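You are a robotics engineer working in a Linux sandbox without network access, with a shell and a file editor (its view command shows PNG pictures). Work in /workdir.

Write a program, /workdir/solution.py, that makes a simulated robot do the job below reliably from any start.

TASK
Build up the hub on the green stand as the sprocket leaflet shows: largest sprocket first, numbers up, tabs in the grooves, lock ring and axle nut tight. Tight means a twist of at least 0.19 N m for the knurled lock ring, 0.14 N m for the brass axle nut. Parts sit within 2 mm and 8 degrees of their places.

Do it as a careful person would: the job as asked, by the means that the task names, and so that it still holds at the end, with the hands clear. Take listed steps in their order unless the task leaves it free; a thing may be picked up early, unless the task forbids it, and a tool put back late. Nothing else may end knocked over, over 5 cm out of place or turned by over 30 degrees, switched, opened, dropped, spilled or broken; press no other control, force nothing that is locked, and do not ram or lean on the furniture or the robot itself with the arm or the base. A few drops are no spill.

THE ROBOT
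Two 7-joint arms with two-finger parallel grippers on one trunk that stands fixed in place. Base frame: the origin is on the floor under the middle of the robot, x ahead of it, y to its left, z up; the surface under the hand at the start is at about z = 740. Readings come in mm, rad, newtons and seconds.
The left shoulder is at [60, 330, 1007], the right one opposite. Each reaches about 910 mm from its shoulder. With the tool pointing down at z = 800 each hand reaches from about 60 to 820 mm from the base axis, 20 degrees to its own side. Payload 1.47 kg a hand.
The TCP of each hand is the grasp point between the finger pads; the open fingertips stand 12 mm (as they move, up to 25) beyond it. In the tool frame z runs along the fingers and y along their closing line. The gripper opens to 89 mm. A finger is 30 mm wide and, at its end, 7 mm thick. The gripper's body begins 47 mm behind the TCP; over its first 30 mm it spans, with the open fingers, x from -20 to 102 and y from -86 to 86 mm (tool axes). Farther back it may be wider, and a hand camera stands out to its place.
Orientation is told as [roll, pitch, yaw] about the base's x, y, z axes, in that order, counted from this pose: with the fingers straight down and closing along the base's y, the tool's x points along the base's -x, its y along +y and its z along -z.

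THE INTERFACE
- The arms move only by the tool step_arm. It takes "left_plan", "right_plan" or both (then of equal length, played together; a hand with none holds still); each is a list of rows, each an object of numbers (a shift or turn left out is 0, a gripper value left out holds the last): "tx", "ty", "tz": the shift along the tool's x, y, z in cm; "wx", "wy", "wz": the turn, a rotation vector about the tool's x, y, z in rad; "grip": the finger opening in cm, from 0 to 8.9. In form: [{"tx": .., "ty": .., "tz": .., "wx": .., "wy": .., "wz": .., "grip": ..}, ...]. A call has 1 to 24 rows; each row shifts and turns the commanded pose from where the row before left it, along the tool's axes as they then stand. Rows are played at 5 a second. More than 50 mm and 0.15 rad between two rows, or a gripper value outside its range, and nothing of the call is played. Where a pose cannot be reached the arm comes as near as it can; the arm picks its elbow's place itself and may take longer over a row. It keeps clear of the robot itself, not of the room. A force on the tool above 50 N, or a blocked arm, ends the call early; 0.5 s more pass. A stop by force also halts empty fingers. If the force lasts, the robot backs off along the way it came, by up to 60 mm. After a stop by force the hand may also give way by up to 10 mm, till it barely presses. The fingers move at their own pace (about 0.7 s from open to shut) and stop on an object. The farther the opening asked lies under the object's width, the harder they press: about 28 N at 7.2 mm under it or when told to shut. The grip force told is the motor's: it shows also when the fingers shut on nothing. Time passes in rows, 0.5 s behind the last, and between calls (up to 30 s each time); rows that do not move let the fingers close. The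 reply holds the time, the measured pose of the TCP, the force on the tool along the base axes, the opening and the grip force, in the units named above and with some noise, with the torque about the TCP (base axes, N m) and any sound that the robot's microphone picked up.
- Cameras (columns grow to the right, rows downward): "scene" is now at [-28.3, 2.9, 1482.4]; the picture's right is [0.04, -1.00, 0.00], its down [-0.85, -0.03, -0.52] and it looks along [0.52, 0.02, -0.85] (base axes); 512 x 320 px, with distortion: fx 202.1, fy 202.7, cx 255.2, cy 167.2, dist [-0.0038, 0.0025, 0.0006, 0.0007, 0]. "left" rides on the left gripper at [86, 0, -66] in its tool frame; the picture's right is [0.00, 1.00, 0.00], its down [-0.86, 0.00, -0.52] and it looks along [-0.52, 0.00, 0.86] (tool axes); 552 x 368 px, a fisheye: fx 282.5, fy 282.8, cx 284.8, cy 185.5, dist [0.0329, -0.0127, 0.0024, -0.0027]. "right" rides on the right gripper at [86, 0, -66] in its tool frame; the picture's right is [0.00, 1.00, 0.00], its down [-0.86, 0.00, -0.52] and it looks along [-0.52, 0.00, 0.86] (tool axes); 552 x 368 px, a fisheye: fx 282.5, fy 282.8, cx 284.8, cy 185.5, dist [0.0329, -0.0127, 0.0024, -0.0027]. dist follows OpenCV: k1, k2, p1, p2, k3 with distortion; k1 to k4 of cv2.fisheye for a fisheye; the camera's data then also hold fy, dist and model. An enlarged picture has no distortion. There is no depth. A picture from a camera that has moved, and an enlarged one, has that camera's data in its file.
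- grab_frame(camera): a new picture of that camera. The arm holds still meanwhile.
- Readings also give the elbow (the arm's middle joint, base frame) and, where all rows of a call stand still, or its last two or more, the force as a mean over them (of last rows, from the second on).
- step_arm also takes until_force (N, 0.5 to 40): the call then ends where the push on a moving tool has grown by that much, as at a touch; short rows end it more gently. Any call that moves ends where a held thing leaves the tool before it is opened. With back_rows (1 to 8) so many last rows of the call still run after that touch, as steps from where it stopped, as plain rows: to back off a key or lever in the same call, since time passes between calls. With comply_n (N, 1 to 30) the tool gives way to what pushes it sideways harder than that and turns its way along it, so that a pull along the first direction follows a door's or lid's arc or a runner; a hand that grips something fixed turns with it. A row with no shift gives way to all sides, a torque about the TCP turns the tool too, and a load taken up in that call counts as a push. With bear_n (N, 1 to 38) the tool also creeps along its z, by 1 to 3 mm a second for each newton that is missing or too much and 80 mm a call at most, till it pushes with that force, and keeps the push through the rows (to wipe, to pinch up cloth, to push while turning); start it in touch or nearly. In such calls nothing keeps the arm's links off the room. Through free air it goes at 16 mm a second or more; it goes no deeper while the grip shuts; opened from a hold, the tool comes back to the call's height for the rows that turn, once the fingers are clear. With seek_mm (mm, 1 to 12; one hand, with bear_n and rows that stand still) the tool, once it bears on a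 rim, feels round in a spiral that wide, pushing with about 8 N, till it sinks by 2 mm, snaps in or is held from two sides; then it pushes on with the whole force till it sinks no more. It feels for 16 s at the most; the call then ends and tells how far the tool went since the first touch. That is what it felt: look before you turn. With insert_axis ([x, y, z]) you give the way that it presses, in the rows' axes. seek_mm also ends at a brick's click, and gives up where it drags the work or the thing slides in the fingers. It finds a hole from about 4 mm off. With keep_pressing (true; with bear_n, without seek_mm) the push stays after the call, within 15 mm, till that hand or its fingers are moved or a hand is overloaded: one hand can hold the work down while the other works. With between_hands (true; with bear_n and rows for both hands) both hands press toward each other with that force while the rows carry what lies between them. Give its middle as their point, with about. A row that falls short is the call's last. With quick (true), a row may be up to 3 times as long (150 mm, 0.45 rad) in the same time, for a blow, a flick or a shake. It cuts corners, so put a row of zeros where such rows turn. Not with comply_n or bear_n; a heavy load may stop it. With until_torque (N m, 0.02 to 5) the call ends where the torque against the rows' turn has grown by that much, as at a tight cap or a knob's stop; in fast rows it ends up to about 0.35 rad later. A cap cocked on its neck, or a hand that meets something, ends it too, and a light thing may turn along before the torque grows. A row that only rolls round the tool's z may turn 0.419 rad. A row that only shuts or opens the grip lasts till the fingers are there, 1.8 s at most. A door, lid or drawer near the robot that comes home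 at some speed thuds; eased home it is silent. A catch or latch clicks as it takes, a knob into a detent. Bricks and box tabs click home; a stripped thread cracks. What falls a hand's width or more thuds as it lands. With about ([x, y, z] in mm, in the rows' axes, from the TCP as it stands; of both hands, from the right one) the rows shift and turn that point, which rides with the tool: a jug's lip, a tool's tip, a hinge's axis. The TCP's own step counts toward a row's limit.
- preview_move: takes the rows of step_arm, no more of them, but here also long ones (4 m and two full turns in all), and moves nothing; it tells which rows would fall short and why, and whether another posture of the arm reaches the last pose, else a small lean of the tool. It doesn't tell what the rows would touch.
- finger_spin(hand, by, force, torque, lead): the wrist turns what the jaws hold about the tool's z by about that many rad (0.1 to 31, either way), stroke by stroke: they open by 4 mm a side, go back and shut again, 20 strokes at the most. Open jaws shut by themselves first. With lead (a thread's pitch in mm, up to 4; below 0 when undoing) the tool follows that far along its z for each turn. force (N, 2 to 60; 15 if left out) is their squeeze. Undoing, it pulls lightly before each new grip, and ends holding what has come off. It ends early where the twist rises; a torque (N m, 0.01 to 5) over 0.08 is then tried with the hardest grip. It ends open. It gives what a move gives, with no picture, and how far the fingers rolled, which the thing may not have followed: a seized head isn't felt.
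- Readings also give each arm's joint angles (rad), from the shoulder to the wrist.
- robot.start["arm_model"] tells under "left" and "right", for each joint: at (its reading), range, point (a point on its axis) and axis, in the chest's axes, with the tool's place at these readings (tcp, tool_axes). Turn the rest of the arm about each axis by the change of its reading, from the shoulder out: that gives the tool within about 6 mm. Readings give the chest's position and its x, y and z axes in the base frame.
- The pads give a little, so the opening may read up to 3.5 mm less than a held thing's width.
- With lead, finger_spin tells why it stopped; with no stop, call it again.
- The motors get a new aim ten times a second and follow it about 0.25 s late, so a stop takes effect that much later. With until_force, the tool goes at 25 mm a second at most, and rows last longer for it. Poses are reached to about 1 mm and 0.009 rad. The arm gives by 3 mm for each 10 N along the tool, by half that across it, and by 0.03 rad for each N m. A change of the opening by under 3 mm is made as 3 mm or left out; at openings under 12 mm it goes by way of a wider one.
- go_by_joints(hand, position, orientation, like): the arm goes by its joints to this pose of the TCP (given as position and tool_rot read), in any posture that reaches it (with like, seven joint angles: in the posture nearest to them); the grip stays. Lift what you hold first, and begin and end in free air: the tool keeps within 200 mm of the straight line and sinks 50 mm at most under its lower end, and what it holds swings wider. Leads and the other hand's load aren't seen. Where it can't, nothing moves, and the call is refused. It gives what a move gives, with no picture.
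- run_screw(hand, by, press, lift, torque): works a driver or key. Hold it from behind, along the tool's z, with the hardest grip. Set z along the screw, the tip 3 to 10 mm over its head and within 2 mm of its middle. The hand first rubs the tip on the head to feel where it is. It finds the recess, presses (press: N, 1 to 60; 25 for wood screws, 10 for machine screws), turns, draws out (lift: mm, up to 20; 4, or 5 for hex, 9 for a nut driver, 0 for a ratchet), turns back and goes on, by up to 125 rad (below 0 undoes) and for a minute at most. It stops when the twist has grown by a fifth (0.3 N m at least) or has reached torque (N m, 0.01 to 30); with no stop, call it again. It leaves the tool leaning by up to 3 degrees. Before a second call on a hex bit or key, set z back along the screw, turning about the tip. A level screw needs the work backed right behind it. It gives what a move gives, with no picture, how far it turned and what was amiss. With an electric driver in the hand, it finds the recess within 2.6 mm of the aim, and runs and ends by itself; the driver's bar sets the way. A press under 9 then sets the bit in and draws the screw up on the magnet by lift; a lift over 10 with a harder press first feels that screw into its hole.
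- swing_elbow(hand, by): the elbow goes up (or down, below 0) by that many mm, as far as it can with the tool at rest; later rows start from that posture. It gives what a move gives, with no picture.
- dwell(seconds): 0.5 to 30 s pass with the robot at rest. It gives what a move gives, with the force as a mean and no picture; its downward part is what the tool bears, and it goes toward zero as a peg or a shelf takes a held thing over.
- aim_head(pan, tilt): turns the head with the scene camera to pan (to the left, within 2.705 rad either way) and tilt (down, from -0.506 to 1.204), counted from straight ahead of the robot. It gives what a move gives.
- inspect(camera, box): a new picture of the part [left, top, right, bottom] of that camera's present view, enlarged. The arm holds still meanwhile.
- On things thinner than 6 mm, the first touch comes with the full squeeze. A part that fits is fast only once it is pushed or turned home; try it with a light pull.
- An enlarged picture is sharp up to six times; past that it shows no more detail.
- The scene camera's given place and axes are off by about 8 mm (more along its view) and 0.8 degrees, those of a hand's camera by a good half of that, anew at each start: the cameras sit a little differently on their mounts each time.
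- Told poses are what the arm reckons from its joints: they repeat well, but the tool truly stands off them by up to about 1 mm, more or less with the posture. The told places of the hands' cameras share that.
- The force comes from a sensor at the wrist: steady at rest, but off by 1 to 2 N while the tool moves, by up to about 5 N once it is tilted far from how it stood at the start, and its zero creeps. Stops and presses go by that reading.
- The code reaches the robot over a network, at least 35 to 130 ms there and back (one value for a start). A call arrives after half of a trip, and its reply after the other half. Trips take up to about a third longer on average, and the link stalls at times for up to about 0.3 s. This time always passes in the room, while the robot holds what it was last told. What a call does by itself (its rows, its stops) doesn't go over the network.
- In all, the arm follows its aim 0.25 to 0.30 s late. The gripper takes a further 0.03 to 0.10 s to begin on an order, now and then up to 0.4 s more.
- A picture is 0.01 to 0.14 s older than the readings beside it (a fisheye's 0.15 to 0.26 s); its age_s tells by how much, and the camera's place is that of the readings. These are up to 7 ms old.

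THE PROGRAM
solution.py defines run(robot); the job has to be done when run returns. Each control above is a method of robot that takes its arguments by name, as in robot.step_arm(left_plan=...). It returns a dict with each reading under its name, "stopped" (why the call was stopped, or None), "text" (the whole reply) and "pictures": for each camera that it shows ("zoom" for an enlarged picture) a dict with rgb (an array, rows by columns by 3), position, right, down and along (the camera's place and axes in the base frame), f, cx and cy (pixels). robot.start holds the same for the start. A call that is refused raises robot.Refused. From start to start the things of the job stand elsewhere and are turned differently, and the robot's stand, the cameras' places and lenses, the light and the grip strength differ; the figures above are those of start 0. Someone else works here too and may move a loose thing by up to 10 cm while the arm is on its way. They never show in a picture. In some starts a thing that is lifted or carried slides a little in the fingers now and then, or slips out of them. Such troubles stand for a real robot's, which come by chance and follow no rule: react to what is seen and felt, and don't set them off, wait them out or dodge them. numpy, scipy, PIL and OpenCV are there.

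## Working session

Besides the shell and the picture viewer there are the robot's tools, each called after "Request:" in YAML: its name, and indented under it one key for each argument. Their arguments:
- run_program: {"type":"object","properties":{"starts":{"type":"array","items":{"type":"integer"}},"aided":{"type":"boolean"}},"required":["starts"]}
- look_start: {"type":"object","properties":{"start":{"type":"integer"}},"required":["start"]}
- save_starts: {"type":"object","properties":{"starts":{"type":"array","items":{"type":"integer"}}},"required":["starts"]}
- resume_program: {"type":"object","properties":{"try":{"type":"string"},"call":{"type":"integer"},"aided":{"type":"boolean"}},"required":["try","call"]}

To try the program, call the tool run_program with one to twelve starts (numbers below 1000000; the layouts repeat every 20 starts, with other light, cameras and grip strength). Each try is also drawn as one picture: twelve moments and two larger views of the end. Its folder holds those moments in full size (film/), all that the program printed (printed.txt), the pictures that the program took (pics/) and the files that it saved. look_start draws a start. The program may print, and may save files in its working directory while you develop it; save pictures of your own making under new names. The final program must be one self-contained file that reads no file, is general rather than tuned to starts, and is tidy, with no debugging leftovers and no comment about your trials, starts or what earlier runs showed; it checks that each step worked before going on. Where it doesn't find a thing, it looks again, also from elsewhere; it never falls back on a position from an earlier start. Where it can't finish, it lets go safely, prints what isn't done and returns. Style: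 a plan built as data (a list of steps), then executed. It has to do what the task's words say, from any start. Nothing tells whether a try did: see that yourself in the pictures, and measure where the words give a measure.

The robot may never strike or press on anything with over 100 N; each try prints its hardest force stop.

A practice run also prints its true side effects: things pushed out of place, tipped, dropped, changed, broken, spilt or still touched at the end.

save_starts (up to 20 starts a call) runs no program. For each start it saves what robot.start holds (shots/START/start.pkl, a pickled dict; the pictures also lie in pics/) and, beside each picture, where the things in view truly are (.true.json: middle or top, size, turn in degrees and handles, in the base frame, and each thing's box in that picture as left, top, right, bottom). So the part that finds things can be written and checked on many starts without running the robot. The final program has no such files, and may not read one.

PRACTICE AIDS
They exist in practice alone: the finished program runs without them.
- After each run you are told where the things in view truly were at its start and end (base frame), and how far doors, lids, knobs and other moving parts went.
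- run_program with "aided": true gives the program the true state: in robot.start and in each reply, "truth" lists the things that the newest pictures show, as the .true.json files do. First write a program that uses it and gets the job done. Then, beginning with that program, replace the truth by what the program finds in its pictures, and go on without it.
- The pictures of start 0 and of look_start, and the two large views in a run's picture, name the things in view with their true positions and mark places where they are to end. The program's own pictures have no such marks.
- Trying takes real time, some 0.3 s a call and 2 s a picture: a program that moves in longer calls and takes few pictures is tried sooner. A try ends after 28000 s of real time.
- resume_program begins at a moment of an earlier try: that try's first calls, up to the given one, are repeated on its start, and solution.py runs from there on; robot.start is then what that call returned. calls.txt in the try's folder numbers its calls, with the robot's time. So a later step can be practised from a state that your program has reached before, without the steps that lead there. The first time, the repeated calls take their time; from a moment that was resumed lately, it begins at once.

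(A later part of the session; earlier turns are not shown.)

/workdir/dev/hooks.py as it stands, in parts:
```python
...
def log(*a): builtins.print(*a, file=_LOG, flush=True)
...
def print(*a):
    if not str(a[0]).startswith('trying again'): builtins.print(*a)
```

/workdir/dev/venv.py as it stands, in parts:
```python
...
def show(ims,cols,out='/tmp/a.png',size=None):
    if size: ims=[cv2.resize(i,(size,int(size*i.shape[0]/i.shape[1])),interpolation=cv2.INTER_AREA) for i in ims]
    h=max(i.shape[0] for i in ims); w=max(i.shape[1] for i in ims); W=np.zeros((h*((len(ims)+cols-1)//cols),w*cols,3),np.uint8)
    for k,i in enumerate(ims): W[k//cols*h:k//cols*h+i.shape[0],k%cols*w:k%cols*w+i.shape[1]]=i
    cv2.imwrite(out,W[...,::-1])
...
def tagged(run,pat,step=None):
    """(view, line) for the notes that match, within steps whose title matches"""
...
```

Request:
run_program:
  starts: [2,4,6,8]
  aided: true

```text
start 2: the program ran to its end; ended at 3528 s after 1316 calls; force stops 0; side effects: none; picture: runs/039_start2/film.png
truly, at the start (base frame, mm): spoke guard middle [518.0, 320.0, 762.0], turned -90.0 degrees; twenty-eight-tooth sprocket middle [522.0, 170.0, 762.0], turned -90.0 degrees; spacer ring middle [302.0, 231.0, 760.0], turned -90.0 degrees; twenty-four-tooth sprocket middle [525.0, -290.0, 762.0], turned -90.0 degrees; spacer ring middle [308.0, 161.0, 760.0], turned -90.0 degrees; twenty-one-tooth sprocket middle [360.0, 315.0, 762.0], turned -90.0 degrees; spacer ring middle [308.0, 91.0, 760.0], turned -90.0 degrees; nineteen-tooth sprocket middle [535.0, -160.0, 762.0], turned -90.0 degrees; spacer ring middle [308.0, -73.0, 760.0], turned -90.0 degrees; seventeen-tooth sprocket middle [395.0, 189.0, 762.0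], turned -90.0 degrees; spacer ring middle [315.0, -141.0, 760.0], turned -90.0 degrees; fifteen-tooth sprocket middle [435.0, -141.0, 762.0], turned -90.0 degrees; spacer ring middle [318.0, -209.0, 760.0], turned -90.0 degrees; thirteen-tooth sprocket middle [312.0, 9.0, 762.0], turned -90.0 degrees; spacer ring middle [330.0, -277.0, 760.0], turned -90.0 degrees; twelve-tooth sprocket middle [418.0, -236.0, 762.0], turned -90.0 degrees
truly, at the end (base frame, mm): spoke guard middle [436.0, 11.0, 838.0], turned -87.0 degrees; twenty-eight-tooth sprocket middle [436.0, 11.0, 840.0], turned -89.0 degrees; spacer ring middle [436.0, 10.0, 842.0], turned -102.0 degrees; twenty-four-tooth sprocket middle [436.0, 11.0, 845.0], turned -91.0 degrees; spacer ring middle [436.0, 10.0, 847.0], turned -90.0 degrees; twenty-one-tooth sprocket middle [436.0, 10.0, 850.0], turned -91.0 degrees; spacer ring middle [436.0, 10.0, 852.0], turned -91.0 degrees; nineteen-tooth sprocket middle [436.0, 11.0, 855.0], turned -91.0 degrees; spacer ring middle [436.0, 11.0, 857.0], turned 5.0 degrees; seventeen-tooth sprocket middle [448.0, 82.0, 763.0], turned 112.0 degrees; spacer ring middle [436.0, 11.0, 860.0], turned -26.0 degrees; fifteen-tooth sprocket middle [428.0, -81.0, 750.0], turned -83.0 degrees; spacer ring middle [435.0, 10.0, 863.0], turned -110.0 degrees; thirteen-tooth sprocket middle [436.0, 10.0, 865.0], turned -91.0 degrees; spacer ring middle [436.0, 11.0, 868.0], turned -91.0 degrees; twelve-tooth sprocket middle [377.0, -87.0, 751.0], turned -150.0 degrees
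FAILED 17-tooth sprocket the 17-tooth sprocket did not get home
FAILED 15-tooth sprocket the 15-tooth sprocket did not get home
FAILED 12-tooth sprocket the 12-tooth sprocket did not get home
FAILED lock ring fine
FAILED axle nut fine

start 4: the program ran to its end; ended at 6019 s after 1825 calls; force stops 0; side effects: none; picture: runs/039_start4/film.png
truly, at the start (base frame, mm): spoke guard middle [618.0, 370.0, 762.0], turned -90.0 degrees; twenty-eight-tooth sprocket middle [622.0, 220.0, 762.0], turned -90.0 degrees; spacer ring middle [402.0, 282.0, 760.0], turned -90.0 degrees; twenty-four-tooth sprocket middle [625.0, -240.0, 762.0], turned -90.0 degrees; spacer ring middle [408.0, 212.0, 760.0], turned -90.0 degrees; twenty-one-tooth sprocket middle [460.0, 365.0, 762.0], turned -90.0 degrees; spacer ring middle [408.0, 142.0, 760.0], turned -90.0 degrees; nineteen-tooth sprocket middle [635.0, -110.0, 762.0], turned -90.0 degrees; spacer ring middle [408.0, -22.0, 760.0], turned -90.0 degrees; seventeen-tooth sprocket middle [495.0, 239.0, 762.0], turned -90.0 degrees; spacer ring middle [415.0, -90.0, 760.0], turned -90.0 degrees; fifteen-tooth sprocket middle [535.0, -91.0, 762.0], turned -90.0 degrees; spacer ring middle [418.0, -158.0, 760.0], turned -90.0 degrees; thirteen-tooth sprocket middle [412.0, 59.0, 762.0], turned -90.0 degrees; spacer ring middle [430.0, -226.0, 760.0], turned -90.0 degrees; twelve-tooth sprocket middle [518.0, -186.0, 762.0], turned -90.0 degrees
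truly, at the end (base frame, mm): spoke guard middle [535.0, 60.0, 838.0], turned -90.0 degrees; twenty-eight-tooth sprocket middle [535.0, 60.0, 840.0], turned -89.0 degrees; spacer ring middle [535.0, 59.0, 842.0], turned -89.0 degrees; twenty-four-tooth sprocket middle [535.0, 60.0, 845.0], turned -90.0 degrees; spacer ring middle [535.0, 61.0, 857.0], turned 127.0 degrees; twenty-one-tooth sprocket middle [502.0, 161.0, 757.0], turned -84.0 degrees; spacer ring middle [536.0, 60.0, 847.0], turned 0.0 degrees; nineteen-tooth sprocket middle [535.0, 60.0, 850.0], turned -90.0 degrees; spacer ring middle [535.0, 59.0, 854.0], turned -89.0 degrees; seventeen-tooth sprocket middle [535.0, 59.0, 852.0], turned -90.0 degrees; spacer ring middle [535.0, 60.0, 860.0], turned -89.0 degrees; fifteen-tooth sprocket middle [517.0, -38.0, 750.0], turned -87.0 degrees; spacer ring middle [418.0, -158.0, 760.0], turned -90.0 degrees; thirteen-tooth sprocket middle [447.0, 33.0, 756.0], turned -91.0 degrees; spacer ring middle [430.0, -227.0, 760.0], turned -90.0 degrees; twelve-tooth sprocket middle [536.0, 61.0, 862.0], turned 30.0 degrees
FAILED spacer ring the spacer ring did not get home
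FAILED 21-tooth sprocket the 21-tooth sprocket did not get home
FAILED spacer ring the spacer ring did not get home
FAILED 15-tooth sprocket the 15-tooth sprocket is nowhere to be seen within reach
FAILED 13-tooth sprocket the 13-tooth sprocket is nowhere to be seen within reach
FAILED lock ring fine
FAILED axle nut fine

start 6: the program ran to its end; ended at 3490 s after 1196 calls; force stops 2, the hardest at 72 N; side effects: none; picture: runs/039_start6/film.png
truly, at the start (base frame, mm): spoke guard middle [568.0, 220.0, 762.0], turned -90.0 degrees; twenty-eight-tooth sprocket middle [572.0, 70.0, 762.0], turned -90.0 degrees; spacer ring middle [352.0, 131.0, 760.0], turned -90.0 degrees; twenty-four-tooth sprocket middle [575.0, -390.0, 762.0], turned -90.0 degrees; spacer ring middle [358.0, 61.0, 760.0], turned -90.0 degrees; twenty-one-tooth sprocket middle [410.0, 215.0, 762.0], turned -90.0 degrees; spacer ring middle [358.0, -9.0, 760.0], turned -90.0 degrees; nineteen-tooth sprocket middle [585.0, -260.0, 762.0], turned -90.0 degrees; spacer ring middle [358.0, -173.0, 760.0], turned -90.0 degrees; seventeen-tooth sprocket middle [445.0, 89.0, 762.0], turned -90.0 degrees; spacer ring middle [365.0, -240.0, 760.0], turned -90.0 degrees; fifteen-tooth sprocket middle [485.0, -241.0, 762.0], turned -90.0 degrees; spacer ring middle [368.0, -308.0, 760.0], turned -90.0 degrees; thirteen-tooth sprocket middle [362.0, -91.0, 762.0], turned -90.0 degrees; spacer ring middle [380.0, -376.0, 760.0], turned -90.0 degrees; twelve-tooth sprocket middle [468.0, -336.0, 762.0], turned -90.0 degrees
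truly, at the end (base frame, mm): spoke guard middle [483.0, -92.0, 838.0], turned -95.0 degrees; twenty-eight-tooth sprocket middle [483.0, -92.0, 840.0], turned -88.0 degrees; spacer ring middle [483.0, -93.0, 842.0], turned -87.0 degrees; twenty-four-tooth sprocket middle [483.0, -92.0, 845.0], turned -88.0 degrees; spacer ring middle [483.0, -93.0, 847.0], turned -87.0 degrees; twenty-one-tooth sprocket middle [483.0, -92.0, 850.0], turned -88.0 degrees; spacer ring middle [483.0, -93.0, 852.0], turned -79.0 degrees; nineteen-tooth sprocket middle [517.0, -181.0, 761.0], turned 91.0 degrees; spacer ring middle [483.0, -93.0, 855.0], turned -88.0 degrees; seventeen-tooth sprocket middle [483.0, -93.0, 858.0], turned -91.0 degrees; spacer ring middle [483.0, -93.0, 860.0], turned -90.0 degrees; fifteen-tooth sprocket middle [483.0, -93.0, 862.0], turned -90.0 degrees; spacer ring middle [483.0, -92.0, 865.0], turned -91.0 degrees; thirteen-tooth sprocket middle [482.0, -91.0, 867.0], turned 150.0 degrees; spacer ring middle [483.0, -93.0, 870.0], turned -90.0 degrees; twelve-tooth sprocket middle [484.0, -92.0, 872.0], turned 30.0 degrees
FAILED 19-tooth sprocket the 19-tooth sprocket is nowhere to be seen within reach
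FAILED lock ring fine
FAILED axle nut fine

start 8: the program ran to its end; ended at 3476 s after 1434 calls; force stops 0; side effects: none; picture: runs/039_start8/film.png
truly, at the start (base frame, mm): spoke guard middle [518.0, 370.0, 762.0], turned -90.0 degrees; twenty-eight-tooth sprocket middle [522.0, 220.0, 762.0], turned -90.0 degrees; spacer ring middle [302.0, 281.0, 760.0], turned -90.0 degrees; twenty-four-tooth sprocket middle [525.0, -240.0, 762.0], turned -90.0 degrees; spacer ring middle [308.0, 211.0, 760.0], turned -90.0 degrees; twenty-one-tooth sprocket middle [360.0, 365.0, 762.0], turned -90.0 degrees; spacer ring middle [308.0, 141.0, 760.0], turned -90.0 degrees; nineteen-tooth sprocket middle [535.0, -110.0, 762.0], turned -90.0 degrees; spacer ring middle [308.0, -23.0, 760.0], turned -90.0 degrees; seventeen-tooth sprocket middle [395.0, 239.0, 762.0], turned -90.0 degrees; spacer ring middle [315.0, -91.0, 760.0], turned -90.0 degrees; fifteen-tooth sprocket middle [435.0, -91.0, 762.0], turned -90.0 degrees; spacer ring middle [318.0, -159.0, 760.0], turned -90.0 degrees; thirteen-tooth sprocket middle [312.0, 59.0, 762.0], turned -90.0 degrees; spacer ring middle [330.0, -227.0, 760.0], turned -90.0 degrees; twelve-tooth sprocket middle [418.0, -186.0, 762.0], turned -90.0 degrees
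truly, at the end (base frame, mm): spoke guard middle [435.0, 60.0, 838.0], turned -89.0 degrees; twenty-eight-tooth sprocket middle [435.0, 60.0, 840.0], turned -89.0 degrees; spacer ring middle [531.0, 92.0, 750.0], turned -108.0 degrees; twenty-four-tooth sprocket middle [435.0, 61.0, 845.0], turned -88.0 degrees; spacer ring middle [435.0, 60.0, 842.0], turned -89.0 degrees; twenty-one-tooth sprocket middle [435.0, 61.0, 850.0], turned -88.0 degrees; spacer ring middle [435.0, 60.0, 847.0], turned -88.0 degrees; nineteen-tooth sprocket middle [435.0, 61.0, 855.0], turned -88.0 degrees; spacer ring middle [435.0, 60.0, 852.0], turned -88.0 degrees; seventeen-tooth sprocket middle [435.0, 60.0, 859.0], turned -88.0 degrees; spacer ring middle [435.0, 60.0, 857.0], turned -84.0 degrees; fifteen-tooth sprocket middle [435.0, 60.0, 864.0], turned -88.0 degrees; spacer ring middle [435.0, 60.0, 862.0], turned -88.0 degrees; thirteen-tooth sprocket middle [435.0, 60.0, 869.0], turned -89.0 degrees; spacer ring middle [436.0, 60.0, 867.0], turned -71.0 degrees; twelve-tooth sprocket middle [435.0, 60.0, 871.0], turned -90.0 degrees
FAILED spacer ring the spacer ring is nowhere to be seen within reach
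FAILED lock ring fine
FAILED axle nut fine
```

```bash
cd /workdir; cat > dev/drops.py <<'EOF'
import sys,re,glob
for f in sorted(glob.glob(f'/workdir/runs/{sys.argv[1]}_start*/log.txt')):
    print('##',f.split('/')[-2]); line=''; on=False; pk=0
    for l in open(f):
        if '*' not in l[:5]: continue
        l=re.sub(r'\s+',' ',l[5:]).replace('[ ','[').replace(' ]',']').strip(); n=re.findall(r'-?\d+\.\d*',l)
        if l.startswith('====='):
            if on: print(line[:int(sys.argv[2]) if len(sys.argv)>2 else 300])
            line=l[6:].replace('-tooth sprocket','T')+': '; on=False
        elif l.startswith('DROP') or (l.startswith('TROUBLE the part slipped') and not on): on=True; line+='D'+str([round(float(x)) for x in n]).replace(' ','')+' '
        elif not on and not l.startswith(('TROUBLE','GIVING')): continue
        elif l.startswith('look'): line+=f'L({float(n[2]):.0f},{float(n[4]):.2f},{float(n[5]):.2f}) '.replace('0.','.')
        elif l.startswith('grasp'): line+=f'G{l[6]}{float(n[0]):.1f}r{float(re.findall(r"] (\S+)",l)[0]):.0f}'+'REV'*('REVERSED' in l)+' '
        elif l.startswith('closed'): line+=f'C({float(n[0]):.0f},{float(n[1]):.0f}) '
        elif l.startswith('round'): line+='R '
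        elif l.startswith('behind'): line+='FLIP '
        elif l.startswith('seat'): line+=f'S({float(n[2]):.0f},{float(n[-1]):.1f}) '
        elif l.startswith('TROUBLE') and 'part slipped' not in l: on=True; line+='!'+' '.join(re.sub(r'the |\d+-tooth sprocket|spacer ring|TROUBLE ','',l).split()[:4])+'! '
        elif l.startswith('GIVING'): on=True; line=line.replace(': ',' FAIL: ',1) if not l.endswith('fine') else line
        elif l.startswith('UNFOLD'): line+='UNF '
    if on: print(line[:300])
EOF
python3 dev/drops.py 039 330
```

```text
## 039_start2
0 spoke guard: D[-45,-164,196] R L(765,.03,.84) Gl1.6r1 C(0,0) S(-1,0.9) 
1 28T: D[-15,-18,197] R L(763,.00,.86) Gl2.2r12 C(-0,-1) S(-1,0.8) 
2 spacer ring: D[] R L(761,.44,.91) L(760,.44,.89) Gl1.0r12 C(0,-0) S(-1,0.8) 
3 24T: D[-6,22,197] R L(762,.00,.83) Gr-1.2r12 C(-0,-1) S(35,0.8) S(35,0.8) Gr-1.0r-3 C(0,-1) S(-1,0.7) 
5 21T: D[9,-26,193] R L(762,.23,.87) L(762,.25,.84) Gl2.2r12 C(0,0) S(-0,0.8) 
7 19T: D[-111,127,194] S(6,0.3) S(1,0.3) R L(761,.26,.76) L(762,.26,.84) Gl1.3r9 C(0,0) R L(756,.15,.56) L(757,.14,.84) Gl1.0r-1 !left arm did not! R L(756,.15,.55) L(756,.14,.80) Gr-5.3r-1 !right arm did not! R L(756,.15,.60) Gr-1.7r-1 C(0,0) S(0,0.7) 
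8 spacer ring: D[132,57,182] S(10,0.2) S(14,0.2) R L(751,.01,.87) Gr-1.8r-0 C(2,-0) S(-0,0.8) 
9 17T FAIL: D[47,-140,173] S(13,0.3) S(14,0.3) R L(744,.23,.30) L(760,.55,.21) R L(763,.35,.90) L(764,.35,.85) Gr-1.6r10 C(-0,0) !is not seen in! !is not seen in! !is not seen in! !is not seen in! !is not seen in! !is not seen in! !is not seen in! !is not seen in! !is not seen in! 
9 spacer ring: D[39,42,194] R L(752,.00,.87) Gr-0.0r12 C(1,0) S(-1,0.7) 
10 15T FAIL: D[-22,105,196] S(10,0.3) S(10,0.3) R L(752,.01,.78) Gl1.5r-1 C(15,-8) !fingers did not close! R L(752,.01,.79) Gl1.2r-1 C(15,-8) !fingers did not close! R L(752,.01,.78) Gl0.8r-1 !left arm did not! R L(752,.01,.79) Gl1.9r-1 C(15,-8) !fingers did not close! R L(752,.01,.78) Gl2.2r-1 !left arm did not! R L(752,.01,.78
10 spacer ring: D[77,122,194] R L(758,.34,.82) L(760,.42,.72) Gr-2.8r9 C(0,-0) S(-0,0.6) 
11 13T: D[60,-8,192] S(2,0.4) S(2,0.4) R L(761,.39,.90) L(761,.38,.85) Gr-1.7r12 C(-0,0) S(1,0.8) 
13 12T FAIL: D[12,214,192] S(3,0.4) S(-1,0.4) R L(752,.04,.77) Gr-0.0r-0 C(14,-8) !fingers did not close! R L(752,.05,.74) Gr-0.0r0 !is no longer where! R L(752,.05,.74) Gr-3.1r-2 C(13,-8) !fingers did not close! R L(752,.05,.74) Gr-0.4r-2 !right arm did not! R L(752,.04,.78) Gr-3.5r-1 !right arm did not! R L(752,.04,.74) Gr-3.1
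13 lock ring: D[8,114,191] R L(757,.01,.68) Gr-1.8r8 C(0,0) 
13 sleeve: D[0,-1,167] R L(761,.00,.85) Gl2.1r12 C(-0,-0) S(-1,0.9) 
14 axle nut: D[65,198,192] R L(760,.01,.86) Gr-3.0r12 C(-0,0) 
## 039_start4
0 spoke guard: D[0,5,84] R L(763,.00,.87) Gl1.6r12 C(0,0) S(-0,0.9) 
1 28T: D[-23,-40,196] R L(763,.20,.87) Gl1.2r12 C(-0,-1) S(-0,0.8) 
3 24T: D[-64,214,196] R L(763,.23,.79) L(763,.23,.82) Gr-1.0r3 C(0,-1) S(-1,0.8) 
4 spacer ring FAIL: D[123,-127,181] S(42,0.2) S(41,0.3) R L(761,.00,.87) Gl1.4r12 C(0,-0) S(2,0.8) S(2,0.8) Gl1.4r-4 C(0,-1) S(2,0.8) S(2,0.8) Gl1.7r-4 C(0,-0) S(2,0.7) S(2,0.8) Gl1.0r-3 C(0,-0) S(2,0.8) S(2,0.8) Gl2.1r-4 C(-0,-0) S(1,0.7) S(2,0.8) Gl0.7r-3 C(0,-1) S(2,0.8) S(2,0.8) Gl0.3r-3 C(1,0) S(2,0.8) S(3,0.8) Gl2.4r-3 C(0
4 21T FAIL: D[0,-1,73] R L(762,.26,.82) L(762,.26,.84) Gl2.9r12 C(-0,0) S(4,0.8) S(5,0.8) Gl1.3r-3 C(2,-0) S(-2,0.3) S(14,0.3) R L(759,.18,.68) Gl5.1r-1 C(15,-8) !fingers did not close! R L(759,.18,.69) Gl5.1r-1 C(14,-8) !fingers did not close! R L(759,.18,.70) Gl5.1r-1 C(15,-8) !fingers did not close! R L(759,.19,.69) Gl1.4r-1 
4 spacer ring: !fingers did not close! S(1,0.8) 
5 19T: D[-72,90,196] S(23,0.3) S(5,0.3) R L(758,.16,.87) Gr-1.7r7 C(-0,0) S(-0,0.8) 
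6 spacer ring FAIL: !jams on hub! !jams on hub! !jams on hub! !jams on hub! !jams on hub! !jams on hub! !jams on hub! !jams on hub! !jams on hub! !jams on hub! 
6 17T: D[0,-1,193] R L(763,.24,.87) L(763,.24,.85) Gl1.3r12 C(-0,0) S(-0,0.8) 
8 15T FAIL: D[-24,124,196] S(14,0.3) S(17,0.3) R L(750,.00,.82) Gl1.4r-0 C(13,-8) !fingers did not close! R L(751,.00,.54) L(751,.01,.55) L(751,.15,.37) R L(762,.81,.29) L(762,.01,.29) L(750,.72,.43) L(761,.08,.47) L(751,.14,.28) L(751,.01,.32) R L(757,.16,.48) !left arm did not! R L(742,.46,.40) !left arm did not! R L(742,.45,.
9 13T FAIL: D[148,20,193] S(13,0.3) S(10,0.3) R L(755,.15,.38) !left arm did not! S(12,0.3) !left arm did not! L(758,.24,.74) L(762,.02,.20) L(751,.06,.27) R !right arm did not! R L(757,.23,.52) L(750,.54,.19) L(751,.00,.38) R L(752,.52,.35) L(759,.14,.38) L(744,.68,.46) L(763,.05,.49) L(762,.72,.35) R L(751,.45,.33) L(750,.17,.
10 12T: D[4,80,194] R L(751,.07,.31) L(762,.01,.36) R L(761,.36,.88) L(761,.36,.78) Gr-0.3r12REV C(0,0) R L(759,.31,.88) L(759,.31,.78) Gr-3.3r12REV C(0,0) FLIP C(-0,0) S(1,0.9) S(0,0.9) 
11 lock ring: D[18,171,189] R L(757,.00,.70) Gr-1.8r12 C(0,1) 
11 sleeve: D[-7,-56,194] R L(761,.00,.86) Gl2.1r12 C(0,0) S(-0,0.9) 
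12 axle nut: D[73,226,189] R L(759,.01,.94) Gr-1.4r12 C(-0,0) 
## 039_start6
0 spoke guard: D[-45,-164,195] R L(763,.19,.81) Gl1.6r2 C(0,0) S(-0,0.9) 
1 28T: D[3,5,85] R L(763,.00,.87) Gl1.1r12 C(-0,-1) S(-0,0.8) 
3 24T: D[-6,22,197] R L(762,.25,.79) L(762,.24,.82) Gr-2.2r12 C(-1,-1) S(-1,0.7) 
5 21T: D[0,0,72] R L(763,.00,.84) Gl1.8r12 C(-0,0) S(0,0.8) 
6 spacer ring: D[98,-46,194] S(19,0.2) S(20,0.2) R L(750,.01,.74) Gr-1.8r-3 !right arm did not! R L(751,.01,.84) Gr-0.3r-1 C(5,-9) !fingers did not close! R L(751,.00,.84) Gr-0.0r-1 C(2,-1) S(-0,0.8) 
7 19T FAIL: D[-88,128,170] S(16,0.4) S(-2,0.3) R L(761,.28,.40) L(741,.46,.22) R L(762,.78,.21) L(742,.46,.21) L(762,.56,.23) L(743,.48,.26) L(739,.50,.20) R L(740,.73,.20) L(759,.11,.27) L(763,.79,.21) L(740,.54,.22) L(748,.01,.22) L(741,.84,.24) L(742,.48,.26) L(763,.00,.24) 
8 17T: D[47,-140,192] S(15,0.3) S(9,0.3) R L(755,.13,.83) Gr-2.5r-1 !right arm did not! R L(756,.14,.65) Gl0.7r-2 !left arm did not! R !left arm did not! R L(754,.13,.83) Gr-2.8r-3 !right arm did not! R L(755,.13,.81) Gr-0.0r-3 !right arm did not! R L(755,.13,.83) Gr-3.1r-3 !right arm did not! R L(755,.13,.82) Gr-0.4r-1 !right a
10 15T: D[-9,23,267] R L(756,.19,.75) Gr-4.1r12REV C(0,1) FLIP C(0,0) S(0,0.8) 
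12 13T: D[148,-23,176] S(5,0.3) S(1,0.3) R L(760,.36,.85) L(761,.36,.84) Gr-2.5r12REV C(0,1) FLIP C(-1,1) S(1,0.9) S(1,0.8) 
14 12T: D[3,54,193] R L(750,.00,.87) Gr-3.8r12 C(2,0) S(-0,0.8) 
15 lock ring: D[14,228,191] R L(757,.00,.57) L(755,.00,.56) L(756,.01,.58) Gr-1.3r12 !lock ring is no! R L(756,.00,.56) L(756,.01,.55) L(756,.01,.58) Gr-1.8r12 C(-0,-0) !lock ring does not! R L(756,.01,.57) Gr-0.8r12 C(-0,0) !lock ring does not! R L(757,.00,.74) Gr-0.8r7 C(0,1) 
15 sleeve: !sleeve is no longer! R L(751,.01,.83) Gl0.0r12 C(-0,-0) D[-10,0,172] R L(751,.00,.81) Gl3.1r12 C(-1,-0) S(-0,0.9) 
16 axle nut: D[46,140,190] R L(757,.14,.39) L(757,.52,.26) R L(758,.01,.90) Gr-2.5r3 C(0,0) 
## 039_start8
0 spoke guard: D[-60,-221,197] R L(765,.02,.86) Gl1.6r12 C(2,-8) !fingers did not close! R L(765,.01,.85) Gl2.6r12 C(0,0) S(-0,0.9) 
1 28T: D[-19,-23,197] R L(763,.21,.84) L(763,.21,.84) Gl3.1r12 C(-0,-0) S(-1,0.8) 
2 spacer ring: D[64,-100,195] R L(761,.01,.75) L(762,.00,.84) Gl1.4r12 C(0,-0) S(-1,0.9) 
3 24T: D[3,-5,169] R L(764,.11,.81) Gr-1.1r12 C(-0,-0) S(-1,0.7) 
5 21T: D[0,0,169] R L(763,.27,.87) L(763,.27,.88) Gl2.8r12 C(1,0) S(-0,0.8) 
7 19T: D[-93,105,193] S(17,0.4) S(5,0.3) R L(759,.19,.85) Gr-1.3r7 C(0,0) S(0,0.7) 
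8 spacer ring: D[42,42,194] R L(761,.01,.81) Gr-1.8r12 C(0,0) S(-0,0.7) 
9 17T: D[4,-29,192] R L(763,.32,.89) L(763,.32,.87) Gl0.8r12 C(-0,1) S(-0,0.8) S(1,0.8) Gl1.6r-1 C(0,2) S(16,0.9) S(16,0.9) Gl1.2r-3 C(-1,0) S(0,0.8) 
11 15T: D[-28,126,174] S(8,0.3) S(8,0.3) R L(741,.64,.45) L(760,.28,.26) R L(763,.61,.20) L(762,.00,.33) L(761,.31,.74) L(761,.31,.80) Gr-1.9r2REV C(1,1) FLIP C(-0,0) S(0,0.9) 
12 spacer ring: D[66,157,193] R L(757,.31,.86) L(756,.30,.78) Gl3.5r12 C(0,-0) S(-0,0.9) 
13 13T: !is no longer where! R L(763,.00,.77) Gr-0.7r11 C(0,1) D[141,-15,180] S(5,0.4) S(5,0.3) R L(758,.21,.83) L(756,.20,.77) Gl1.9r-6REV !left arm did not! R L(757,.21,.82) !right arm did not! R L(757,.21,.84) L(757,.20,.85) Gl5.0r-1REV !left arm did not! R L(757,.21,.82) L(757,.20,.79) Gl2.9r-3REV C(7,-8) !fingers did not cl
14 spacer ring FAIL: 
14 12T: D[3,54,192] R L(762,.42,.88) L(762,.42,.77) Gr-1.5r12 C(0,0) S(0,0.8) 
15 lock ring: D[11,171,190] R L(757,.00,.74) Gr-0.8r2 C(-0,1) 
15 sleeve: D[65,166,195] S(1,0.3) S(24,0.3) R L(750,.78,.27) L(758,.99,.27) R L(764,.86,.38) !left arm did not! S(2,0.4) !left arm did not! L(746,1.61,.39) R L(755,1.52,.27) !right arm did not! S(7,0.4) !right arm did not! L(759,.84,.38) R L(761,.00,.92) Gl1.1r-1 C(4,0) S(-0,0.9) 
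16 axle nut: D[0,-1,84] R L(767,.01,.82) Gr-0.6r12 C(0,0) 
```

```bash
cd /workdir && grep -B2 'passed its limit' runs/039_start6/log.txt | cut -c1-200; echo; grep -h -B1 'arm did not get' runs/039_start[2468]/log.txt | grep -v '^--' | grep -v TROUBLE | sed -E 's/T\[[^]]*\]//; s/^#[0-9]+ t=[0-9.]+ step //' | cut -c1-170 | awk 'NR%4==1' | head -14; grep -h 'arm did not get' runs/039_start[2468]/log.txt | cut -c14-110 | sed -E 's/(left|right)/X/g; s/row [0-9]+/row/' | sort | uniq -c; cat > /tmp/x.py <<'EOF'
exec(open('dev/venv.py').read())
ims=[]
a=tagged('039_start2','held','9 17-tooth'); ims.append(a[0][0].rgb); print(a[0][1])
a=tagged('039_start2','again','9 17-tooth'); ims.append(a[0][0].rgb)
a=tagged('039_start2','look','10 15-tooth'); ims.append(a[0][0].rgb)
a=tagged('039_start4','seat','4 spacer'); ims+= [a[0][0].rgb,a[2][0].rgb]
a=tagged('039_start6','look','15 lock'); ims.append(a[0][0].rgb)
a=tagged('039_start6','look','7 19-tooth'); ims.append(a[1][0].rgb)
a=tagged('039_start4','look','9 13-tooth'); ims.append(a[2][0].rgb)
show(ims,4,size=390)
EOF
python3 /tmp/x.py
```

```text
   * grasp right -0.01 [-14.13   0.    13.83] -2.85 
#611 t=2047.7 step r n=21  p[461.6, 14.3, 839.9] r[-0.035, 0.346, -0.023] F[-1.3, -0.3, 7.8] T[-0.35, 0.02, -0.1] w=79.6 gf=2.4 q7=-2.393  
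#612 t=2048.9 step r n=4  p[463.5, 19.5, 831.7] r[-0.098, 0.328, -0.066] F[-2.2, 2.7, 2.1] T[-0.09, -0.06, -0.07] w=86.0 gf=0.0 q7=-2.32 STOP 3 (right): the force on the tool passed its limit at 67 N 
   * TROUBLE the right arm did not get there: stopped in row 3 (right hand): the force on the tool passed its limit at 67 N (the readings are from after the stop); the commanded pose is now the measur
--
   * grasp right -3.15 [-14.13   0.    13.83] -2.9 
#629 t=2113.1 step r n=24  p[483.6, 13.8, 839.0] r[0.033, 0.098, 3.133] F[-0.5, 0.0, 7.9] T[-0.4, 0.03, -0.02] w=80.4 gf=2.9 q7=0.997  
#630 t=2114.2 step r n=4  p[486.3, 21.3, 834.8] r[0.072, 0.131, 3.129] F[-0.3, 5.5, 4.0] T[0.1, 0.15, -0.01] w=88.4 gf=0.1 q7=1.066 STOP 3 (right): the force on the tool passed its limit at 72 N (the 
   * TROUBLE the right arm did not get there: stopped in row 3 (right hand): the force on the tool passed its limit at 72 N (the readings are from after the stop); the commanded pose is now the measur

l n=4  p[469.0, -96.9, 807.4] r[0.089, 0.34, 0.995] F[0.2, -2.9, 11.2]  w=86.4 gf=4.0 q7=-1.709  
r n=3  p[435.5, -88.2, 790.0] r[-0.038, 0.208, 2.208] F[-3.8, -5.3, 15.8]  w=70.8 gf=0.0 q7=1.972  
r n=3  p[387.9, -93.7, 797.0] r[-0.068, 0.211, 2.422] F[-11.8, -7.6, 30.1]  w=59.3 gf=0.6 q7=0.997  
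l n=10  p[532.8, 59.7, 942.5] r[0.015, 0.002, 1.569] F[1.3, 0.9, 1.2]  w=88.8 gf=0.0 q7=-1.138  
l n=4  p[466.6, 8.5, 806.1] r[0.028, 0.339, 0.689] F[-4.9, 9.7, 18.7]  w=80.4 gf=0.3 q7=-1.885  
r n=4  p[486.3, 21.3, 834.8] r[0.072, 0.131, 3.129] F[-0.3, 5.5, 4.0]  w=88.4 gf=0.1 q7=1.066 STOP 3 (right): the force on the tool passed its limit at 72 N (the readings
l n=4  p[337.5, 22.5, 813.8] r[-0.024, 0.412, -1.278] F[-10.5, -2.0, 20.3]  w=62.5 gf=0.0 q7=2.08  
r n=7  p[430.1, 59.5, 938.7] r[-0.015, -0.024, -1.562] F[0.0, -0.6, 0.7]  w=88.8 gf=0.0 q7=-0.915  
     27 the X arm did not get there: it fell short
      2 the X arm did not get there: stopped in row (X hand): the force on the tool passed its 
   * held [-2.53  1.04 -2.06] [ 0.28 -6.75  0.42] 0.23
```

View /tmp/a.png

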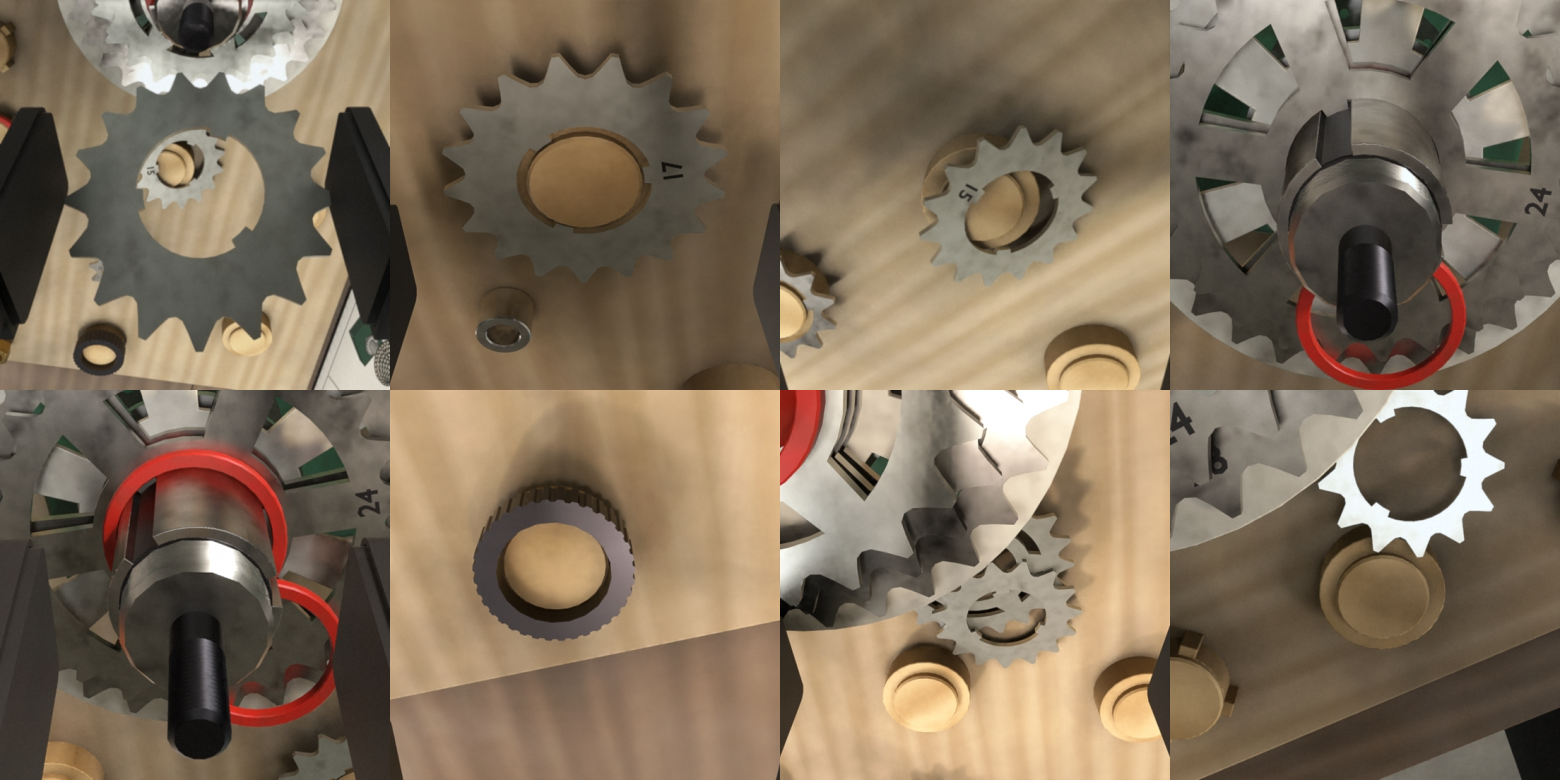

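```bash
cd /workdir && wc -l src/* && cat src/a_*.py src/b_*.py
```

```text
   93 src/a_head.py
  162 src/b_shapes.py
  164 src/c_vision.py
  226 src/d_robot.py
  161 src/e_parts.py
  151 src/f_find.py
  773 src/g_job.py
 1730 total
import math
from contextlib import suppress
from dataclasses import dataclass
from itertools import chain
from typing import Callable

import cv2
import numpy as np
from scipy.spatial.distance import cdist
from scipy.spatial.transform import Rotation

UP = np.array([0.0, 0.0, 1.0])


# ---------------------------------------------------------------- frames

def turn(x=0.0, y=0.0, z=0.0):
    """The rotation matrix of a rotation vector."""
    return Rotation.from_rotvec([x, y, z]).as_matrix()


def rotvec(matrix):
    return Rotation.from_matrix(matrix).as_rotvec()


def wrap(angle, period=2 * math.pi):
    """The equivalent angle nearest to zero."""
    return (angle + period / 2) % period - period / 2


class Pose:
    """A rigid frame: origin p in mm and axes R."""

    def __init__(self, p=(0, 0, 0), R=np.eye(3)):
        self.p, self.R = np.array(p, float), np.array(R, float)

    def __call__(self, points):
        return np.asarray(points, float) @ self.R.T + self.p

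    def __mul__(self, other):
        return Pose(self(other.p), self.R @ other.R)

    def __add__(self, shift):
        return Pose(self.p + shift, self.R)

    def at_height(self, z):
        return Pose([self.p[0], self.p[1], z], self.R)

    @property
    def inv(self):
        return Pose(-self.p @ self.R, self.R.T)

    @property
    def yaw(self):
        return math.atan2(self.R[1, 0] - self.R[0, 1], self.R[0, 0] + self.R[1, 1])

    @property
    def tilt(self):
        return math.acos(min(1.0, self.R[2, 2]))


def angle_between(one, other):
    return np.linalg.norm(rotvec(one.R.T @ other.R))


def level(p, yaw=0.0):
    return Pose(p, turn(z=yaw))


def spins(count, first=0.0, period=2 * math.pi):
    return [first + period * k / count for k in range(count)]


def yawed(yaws):
    return [level([0, 0, 0], yaw) for yaw in yaws]


def mean_pose(poses):
    return Pose(np.mean([q.p for q in poses], 0), Rotation.from_matrix([q.R for q in poses]).mean().as_matrix())


TOOL_DOWN = np.diag([-1.0, 1.0, -1.0])
CAMERA_MOUNT = Pose([86, 0, -66], turn(y=-0.5435) @ turn(z=math.pi / 2))


def tool_axes(yaw, pitch=0.0):
    return turn(z=yaw) @ turn(y=pitch) @ TOOL_DOWN


def fingertip(opening):
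    """How far the fingertips stand beyond the TCP: they swing on 55 mm links."""
    return math.sqrt(55 ** 2 - (opening / 2 - 9) ** 2) - 30.04


# ---------------------------------------------------------------- shapes
# A shape is a function of the eye's place (in the thing's frame, origin on its top face) that
# gives points on the edges to be seen from there, and their directions.

def path(corners, spacing=1.0, trim=0.25):
    """Points and directions along a polyline, leaving out its very corners."""
    points, tangents = [], []
    for a, b in zip(np.array(corners[:-1], float), np.array(corners[1:], float)):
        length = np.linalg.norm(b - a)
        n = max(1, round((length - 2 * trim) / spacing))
        share = (trim + (np.arange(n) + 0.5) / n * (length - 2 * trim)) / length
        points.append(a + share[:, None] * (b - a)), tangents.append(np.tile((b - a) / length, (n, 1)))
    return np.vstack(points), np.vstack(tangents)


def arc(radius, z=0.0, start=0.0, end=2 * math.pi, spacing=1.0):
    n = max(2, round(abs(end - start) * radius / spacing))
    a = start + (np.arange(n) + 0.5) / n * (end - start)
    return (np.stack([radius * np.cos(a), radius * np.sin(a), z + 0 * a], 1),
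            np.stack([-np.sin(a), np.cos(a), 0 * a], 1) * np.sign(end - start))


def polar(radius, angle, z=0.0):
    return radius * math.cos(angle), radius * math.sin(angle), z


def joined(*edges):
    return np.vstack([e[0] for e in edges]), np.vstack([e[1] for e in edges])


def repeated(edges, count, first=0.0):
    spins = [turn(z=first + 2 * math.pi * k / count).T for k in range(count)]
    return joined(*[(edges[0] @ spin, edges[1] @ spin) for spin in spins])


def finger_shape(opening):
    """The outline of both fingers as the hand's camera sees it, in the tool frame."""
    lines = [[(15, 6.96, -11), (15, 6.96, -4)], [(14.3, 5.3, -0.9), (14.3, 2, -0.9)],
             [(11, -0.03, -0.68), (-10, -0.03, -0.68)], [(-15.18, -0.07, -5), (-15.18, -0.07, -32)],
             [(6.85, 13.96, -26), (6.85, 13.96, -12)], [(6.85, 12.5, -10.59), (6.85, 9.5, -10.59)]]
    points, tangents = joined(*[path(np.add(line, [0, opening / 2, fingertip(opening)]), 0.5) for line in lines])
    edges = joined((points, tangents), (points * [1, -1, 1], tangents * [1, -1, 1]))
    return lambda eye: edges


def backwards(edges):
    return edges[0], -edges[1]


def sides(eye, radius, low, high):
    """The two outlines of an upright cylinder."""
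    towards, spread = math.atan2(eye[1], eye[0]), math.acos(radius / max(radius, math.hypot(*eye[:2])))
    return joined(*[path([polar(radius, a, low), polar(radius, a, high)]) for a in (towards - spread, towards + spread)])


def unhidden(shape, columns, pose=Pose()):
    """The shape of a thing at this pose, less what upright tubes (inner, outer, low, high) on the z axis hide."""
    def seen(eye):
        points, tangents = shape(eye)
        start, ray, keep = pose(points), pose(eye) - pose(points), np.ones(len(points), bool)
        for inner, outer, low, high in columns:
            first, last = (np.maximum((z - start[:, 2]) / ray[:, 2], 0) for z in (low, high))
            nearest = np.clip(-(start * ray)[:, :2].sum(1) / (ray[:, :2] ** 2).sum(1), first, last)
            radii = [np.linalg.norm(start[:, :2] + t[:, None] * ray[:, :2], axis=1) for t in (nearest, first, last)]
            keep &= (start[:, 2] > high - 0.05) | (radii[0] > outer - 0.15) | (np.max(radii, 0) < inner)
        return points[keep], tangents[keep]
    return seen


def plate(outline, thickness, bore=None):
    """A flat part: its outline (material on the left), and the foot of the walls that face the eye."""
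    points, tangents = outline
    outward = np.cross(tangents, UP)

    def seen(eye):
        facing = ((eye - points) * outward).sum(1) > 0.1 * np.linalg.norm(eye - points, axis=1)
        return joined(outline, (points[facing] - thickness * UP, tangents[facing]), *([bore] if bore else []))
    return seen


def windows(inner, outer, inner_angle, first):
    """Six windows between spokes."""
    a, b = inner_angle, math.radians(20.85)
    return repeated(joined(arc(inner, 0, -a, a), path([polar(inner, a), polar(outer, b)]),
                           arc(outer, 0, b, -b), path([polar(outer, -b), polar(inner, -a)])), 6, first)


def pitch_radius(teeth):
    return 6.35 / math.sin(math.pi / teeth)


def sprocket_shape(teeth):
    """A sprocket with its number and a tab towards -x and a tooth towards -y."""
    pitch, half, tab = pitch_radius(teeth), math.pi / teeth, 0.167
    flank = [(pitch + 2.25, 0.83, 0), polar(pitch - 3.27, half - 2.07 / pitch), polar(pitch - 4.05, half)]
    tooth = path([np.multiply(q, [1, -1, 1]) for q in flank[::-1]] + flank)
    third = joined(path([polar(17.5, -tab), polar(15.6, -tab), polar(15.6, tab), polar(17.5, tab)], 0.6),
                   arc(17.5, 0, tab, 2 * math.pi / 3 - tab))
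    edges = [repeated(tooth, teeth, -math.pi / 2), backwards(repeated(third, 3, math.pi))]
    if teeth >= 19:
        edges.append(windows(23.43, pitch - 10.7, math.radians(15.73), math.pi / 6))
    return plate(joined(*edges), 1.9)


def guard_shape():
    return plate(joined(arc(61.5), backwards(arc(17.45)), windows(27.8, 51.7, math.radians(17.8), 0)), 1.9)


def ring_shape(outer, inner, height):
    spacing = min(1.0, outer / 16)
    flat = plate(arc(outer, spacing=spacing), height, arc(inner, spacing=spacing))
    return lambda eye: joined(flat(eye), sides(eye, outer, -height, 0)) if height > 5 else flat(eye)


def sleeve_shape():
    """The sleeve as seen from any side, with both edges of the chamfers that face the eye."""
    def seen(eye):
        towards = math.atan2(eye[1], eye[0])
        edges = [sides(eye, 9.0, -11.5, -0.5)]
        for z, inwards in ((0.0, -1), (-12.0, 1)):
            edges.append(arc(9.0, z + 0.45 * inwards, towards - 1.45, towards + 1.45, 0.8))
            if (z - eye[2]) * inwards > 0.2 * np.linalg.norm(eye):
                edges += [arc(8.57, z, spacing=0.8), arc(5.62, z, spacing=0.8),
                          arc(5.3, z + 0.33 * inwards, towards + 1.64, towards + 4.64, 0.8)]
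        return joined(*edges)
    return seen


def posed(shape, pose):
    """The shape of a thing that lies at this pose."""
    def seen(eye):
        points, tangents = shape(pose.inv(eye))
        return pose(points), tangents @ pose.R.T
    return seen


def nut_shape():
    """The nut with two of its flats facing along x."""
    return plate(path([polar(9.66, math.pi / 6 + k * math.pi / 3) for k in range(7)], 0.5), 9.0, arc(5.26, spacing=0.5))


# The hub's frame lies on top of the grooved body, with a groove towards -x.
SHOULDER, BODY_TOP, THREAD_TOP, AXLE_TOP = -37.2, 0.8, 10.8, 36.6
HUB_COLUMNS = [(0, 4.9, THREAD_TOP, AXLE_TOP - 1.1), (0, 13.6, 0, THREAD_TOP), (0, 17.14, -37.9, 0), (0, 20.56, -43.04, -37.9)]


def hub_top_shape(eye):
    """The axle and the top of the lock ring's thread."""
    towards = math.atan2(eye[1], eye[0])
    return joined(arc(13.3, THREAD_TOP, spacing=0.7), arc(4.8, THREAD_TOP, towards - 1.3, towards + 1.3, 0.5),
                  arc(3.87, AXLE_TOP, spacing=0.7), arc(4.92, 35.5, towards + 1.7, towards + 4.58, 0.7),
                  sides(eye, 4.87, 19, 35), sides(eye, 4.8, 11, 17))


def hub_shape():
    half, hole = 0.2, arc(1.12, -43, spacing=0.7)
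    groove = joined(*[path([polar(17.1, a, -37.6), polar(17.1, a, -1)]) for a in (-half, half)])
    land = arc(17.1, 0, half, 2 * math.pi / 3 - half)
    body = joined(arc(28.93, -43), repeated((hole[0] + [24.4, 0, 0], hole[1]), 18, math.pi / 2), arc(20.56, -37.6),
                  repeated(joined(groove, land), 3, math.pi))
    return unhidden(lambda eye: joined(body, sides(eye, 17.1, -37.6, 0), hub_top_shape(eye)), HUB_COLUMNS)
```

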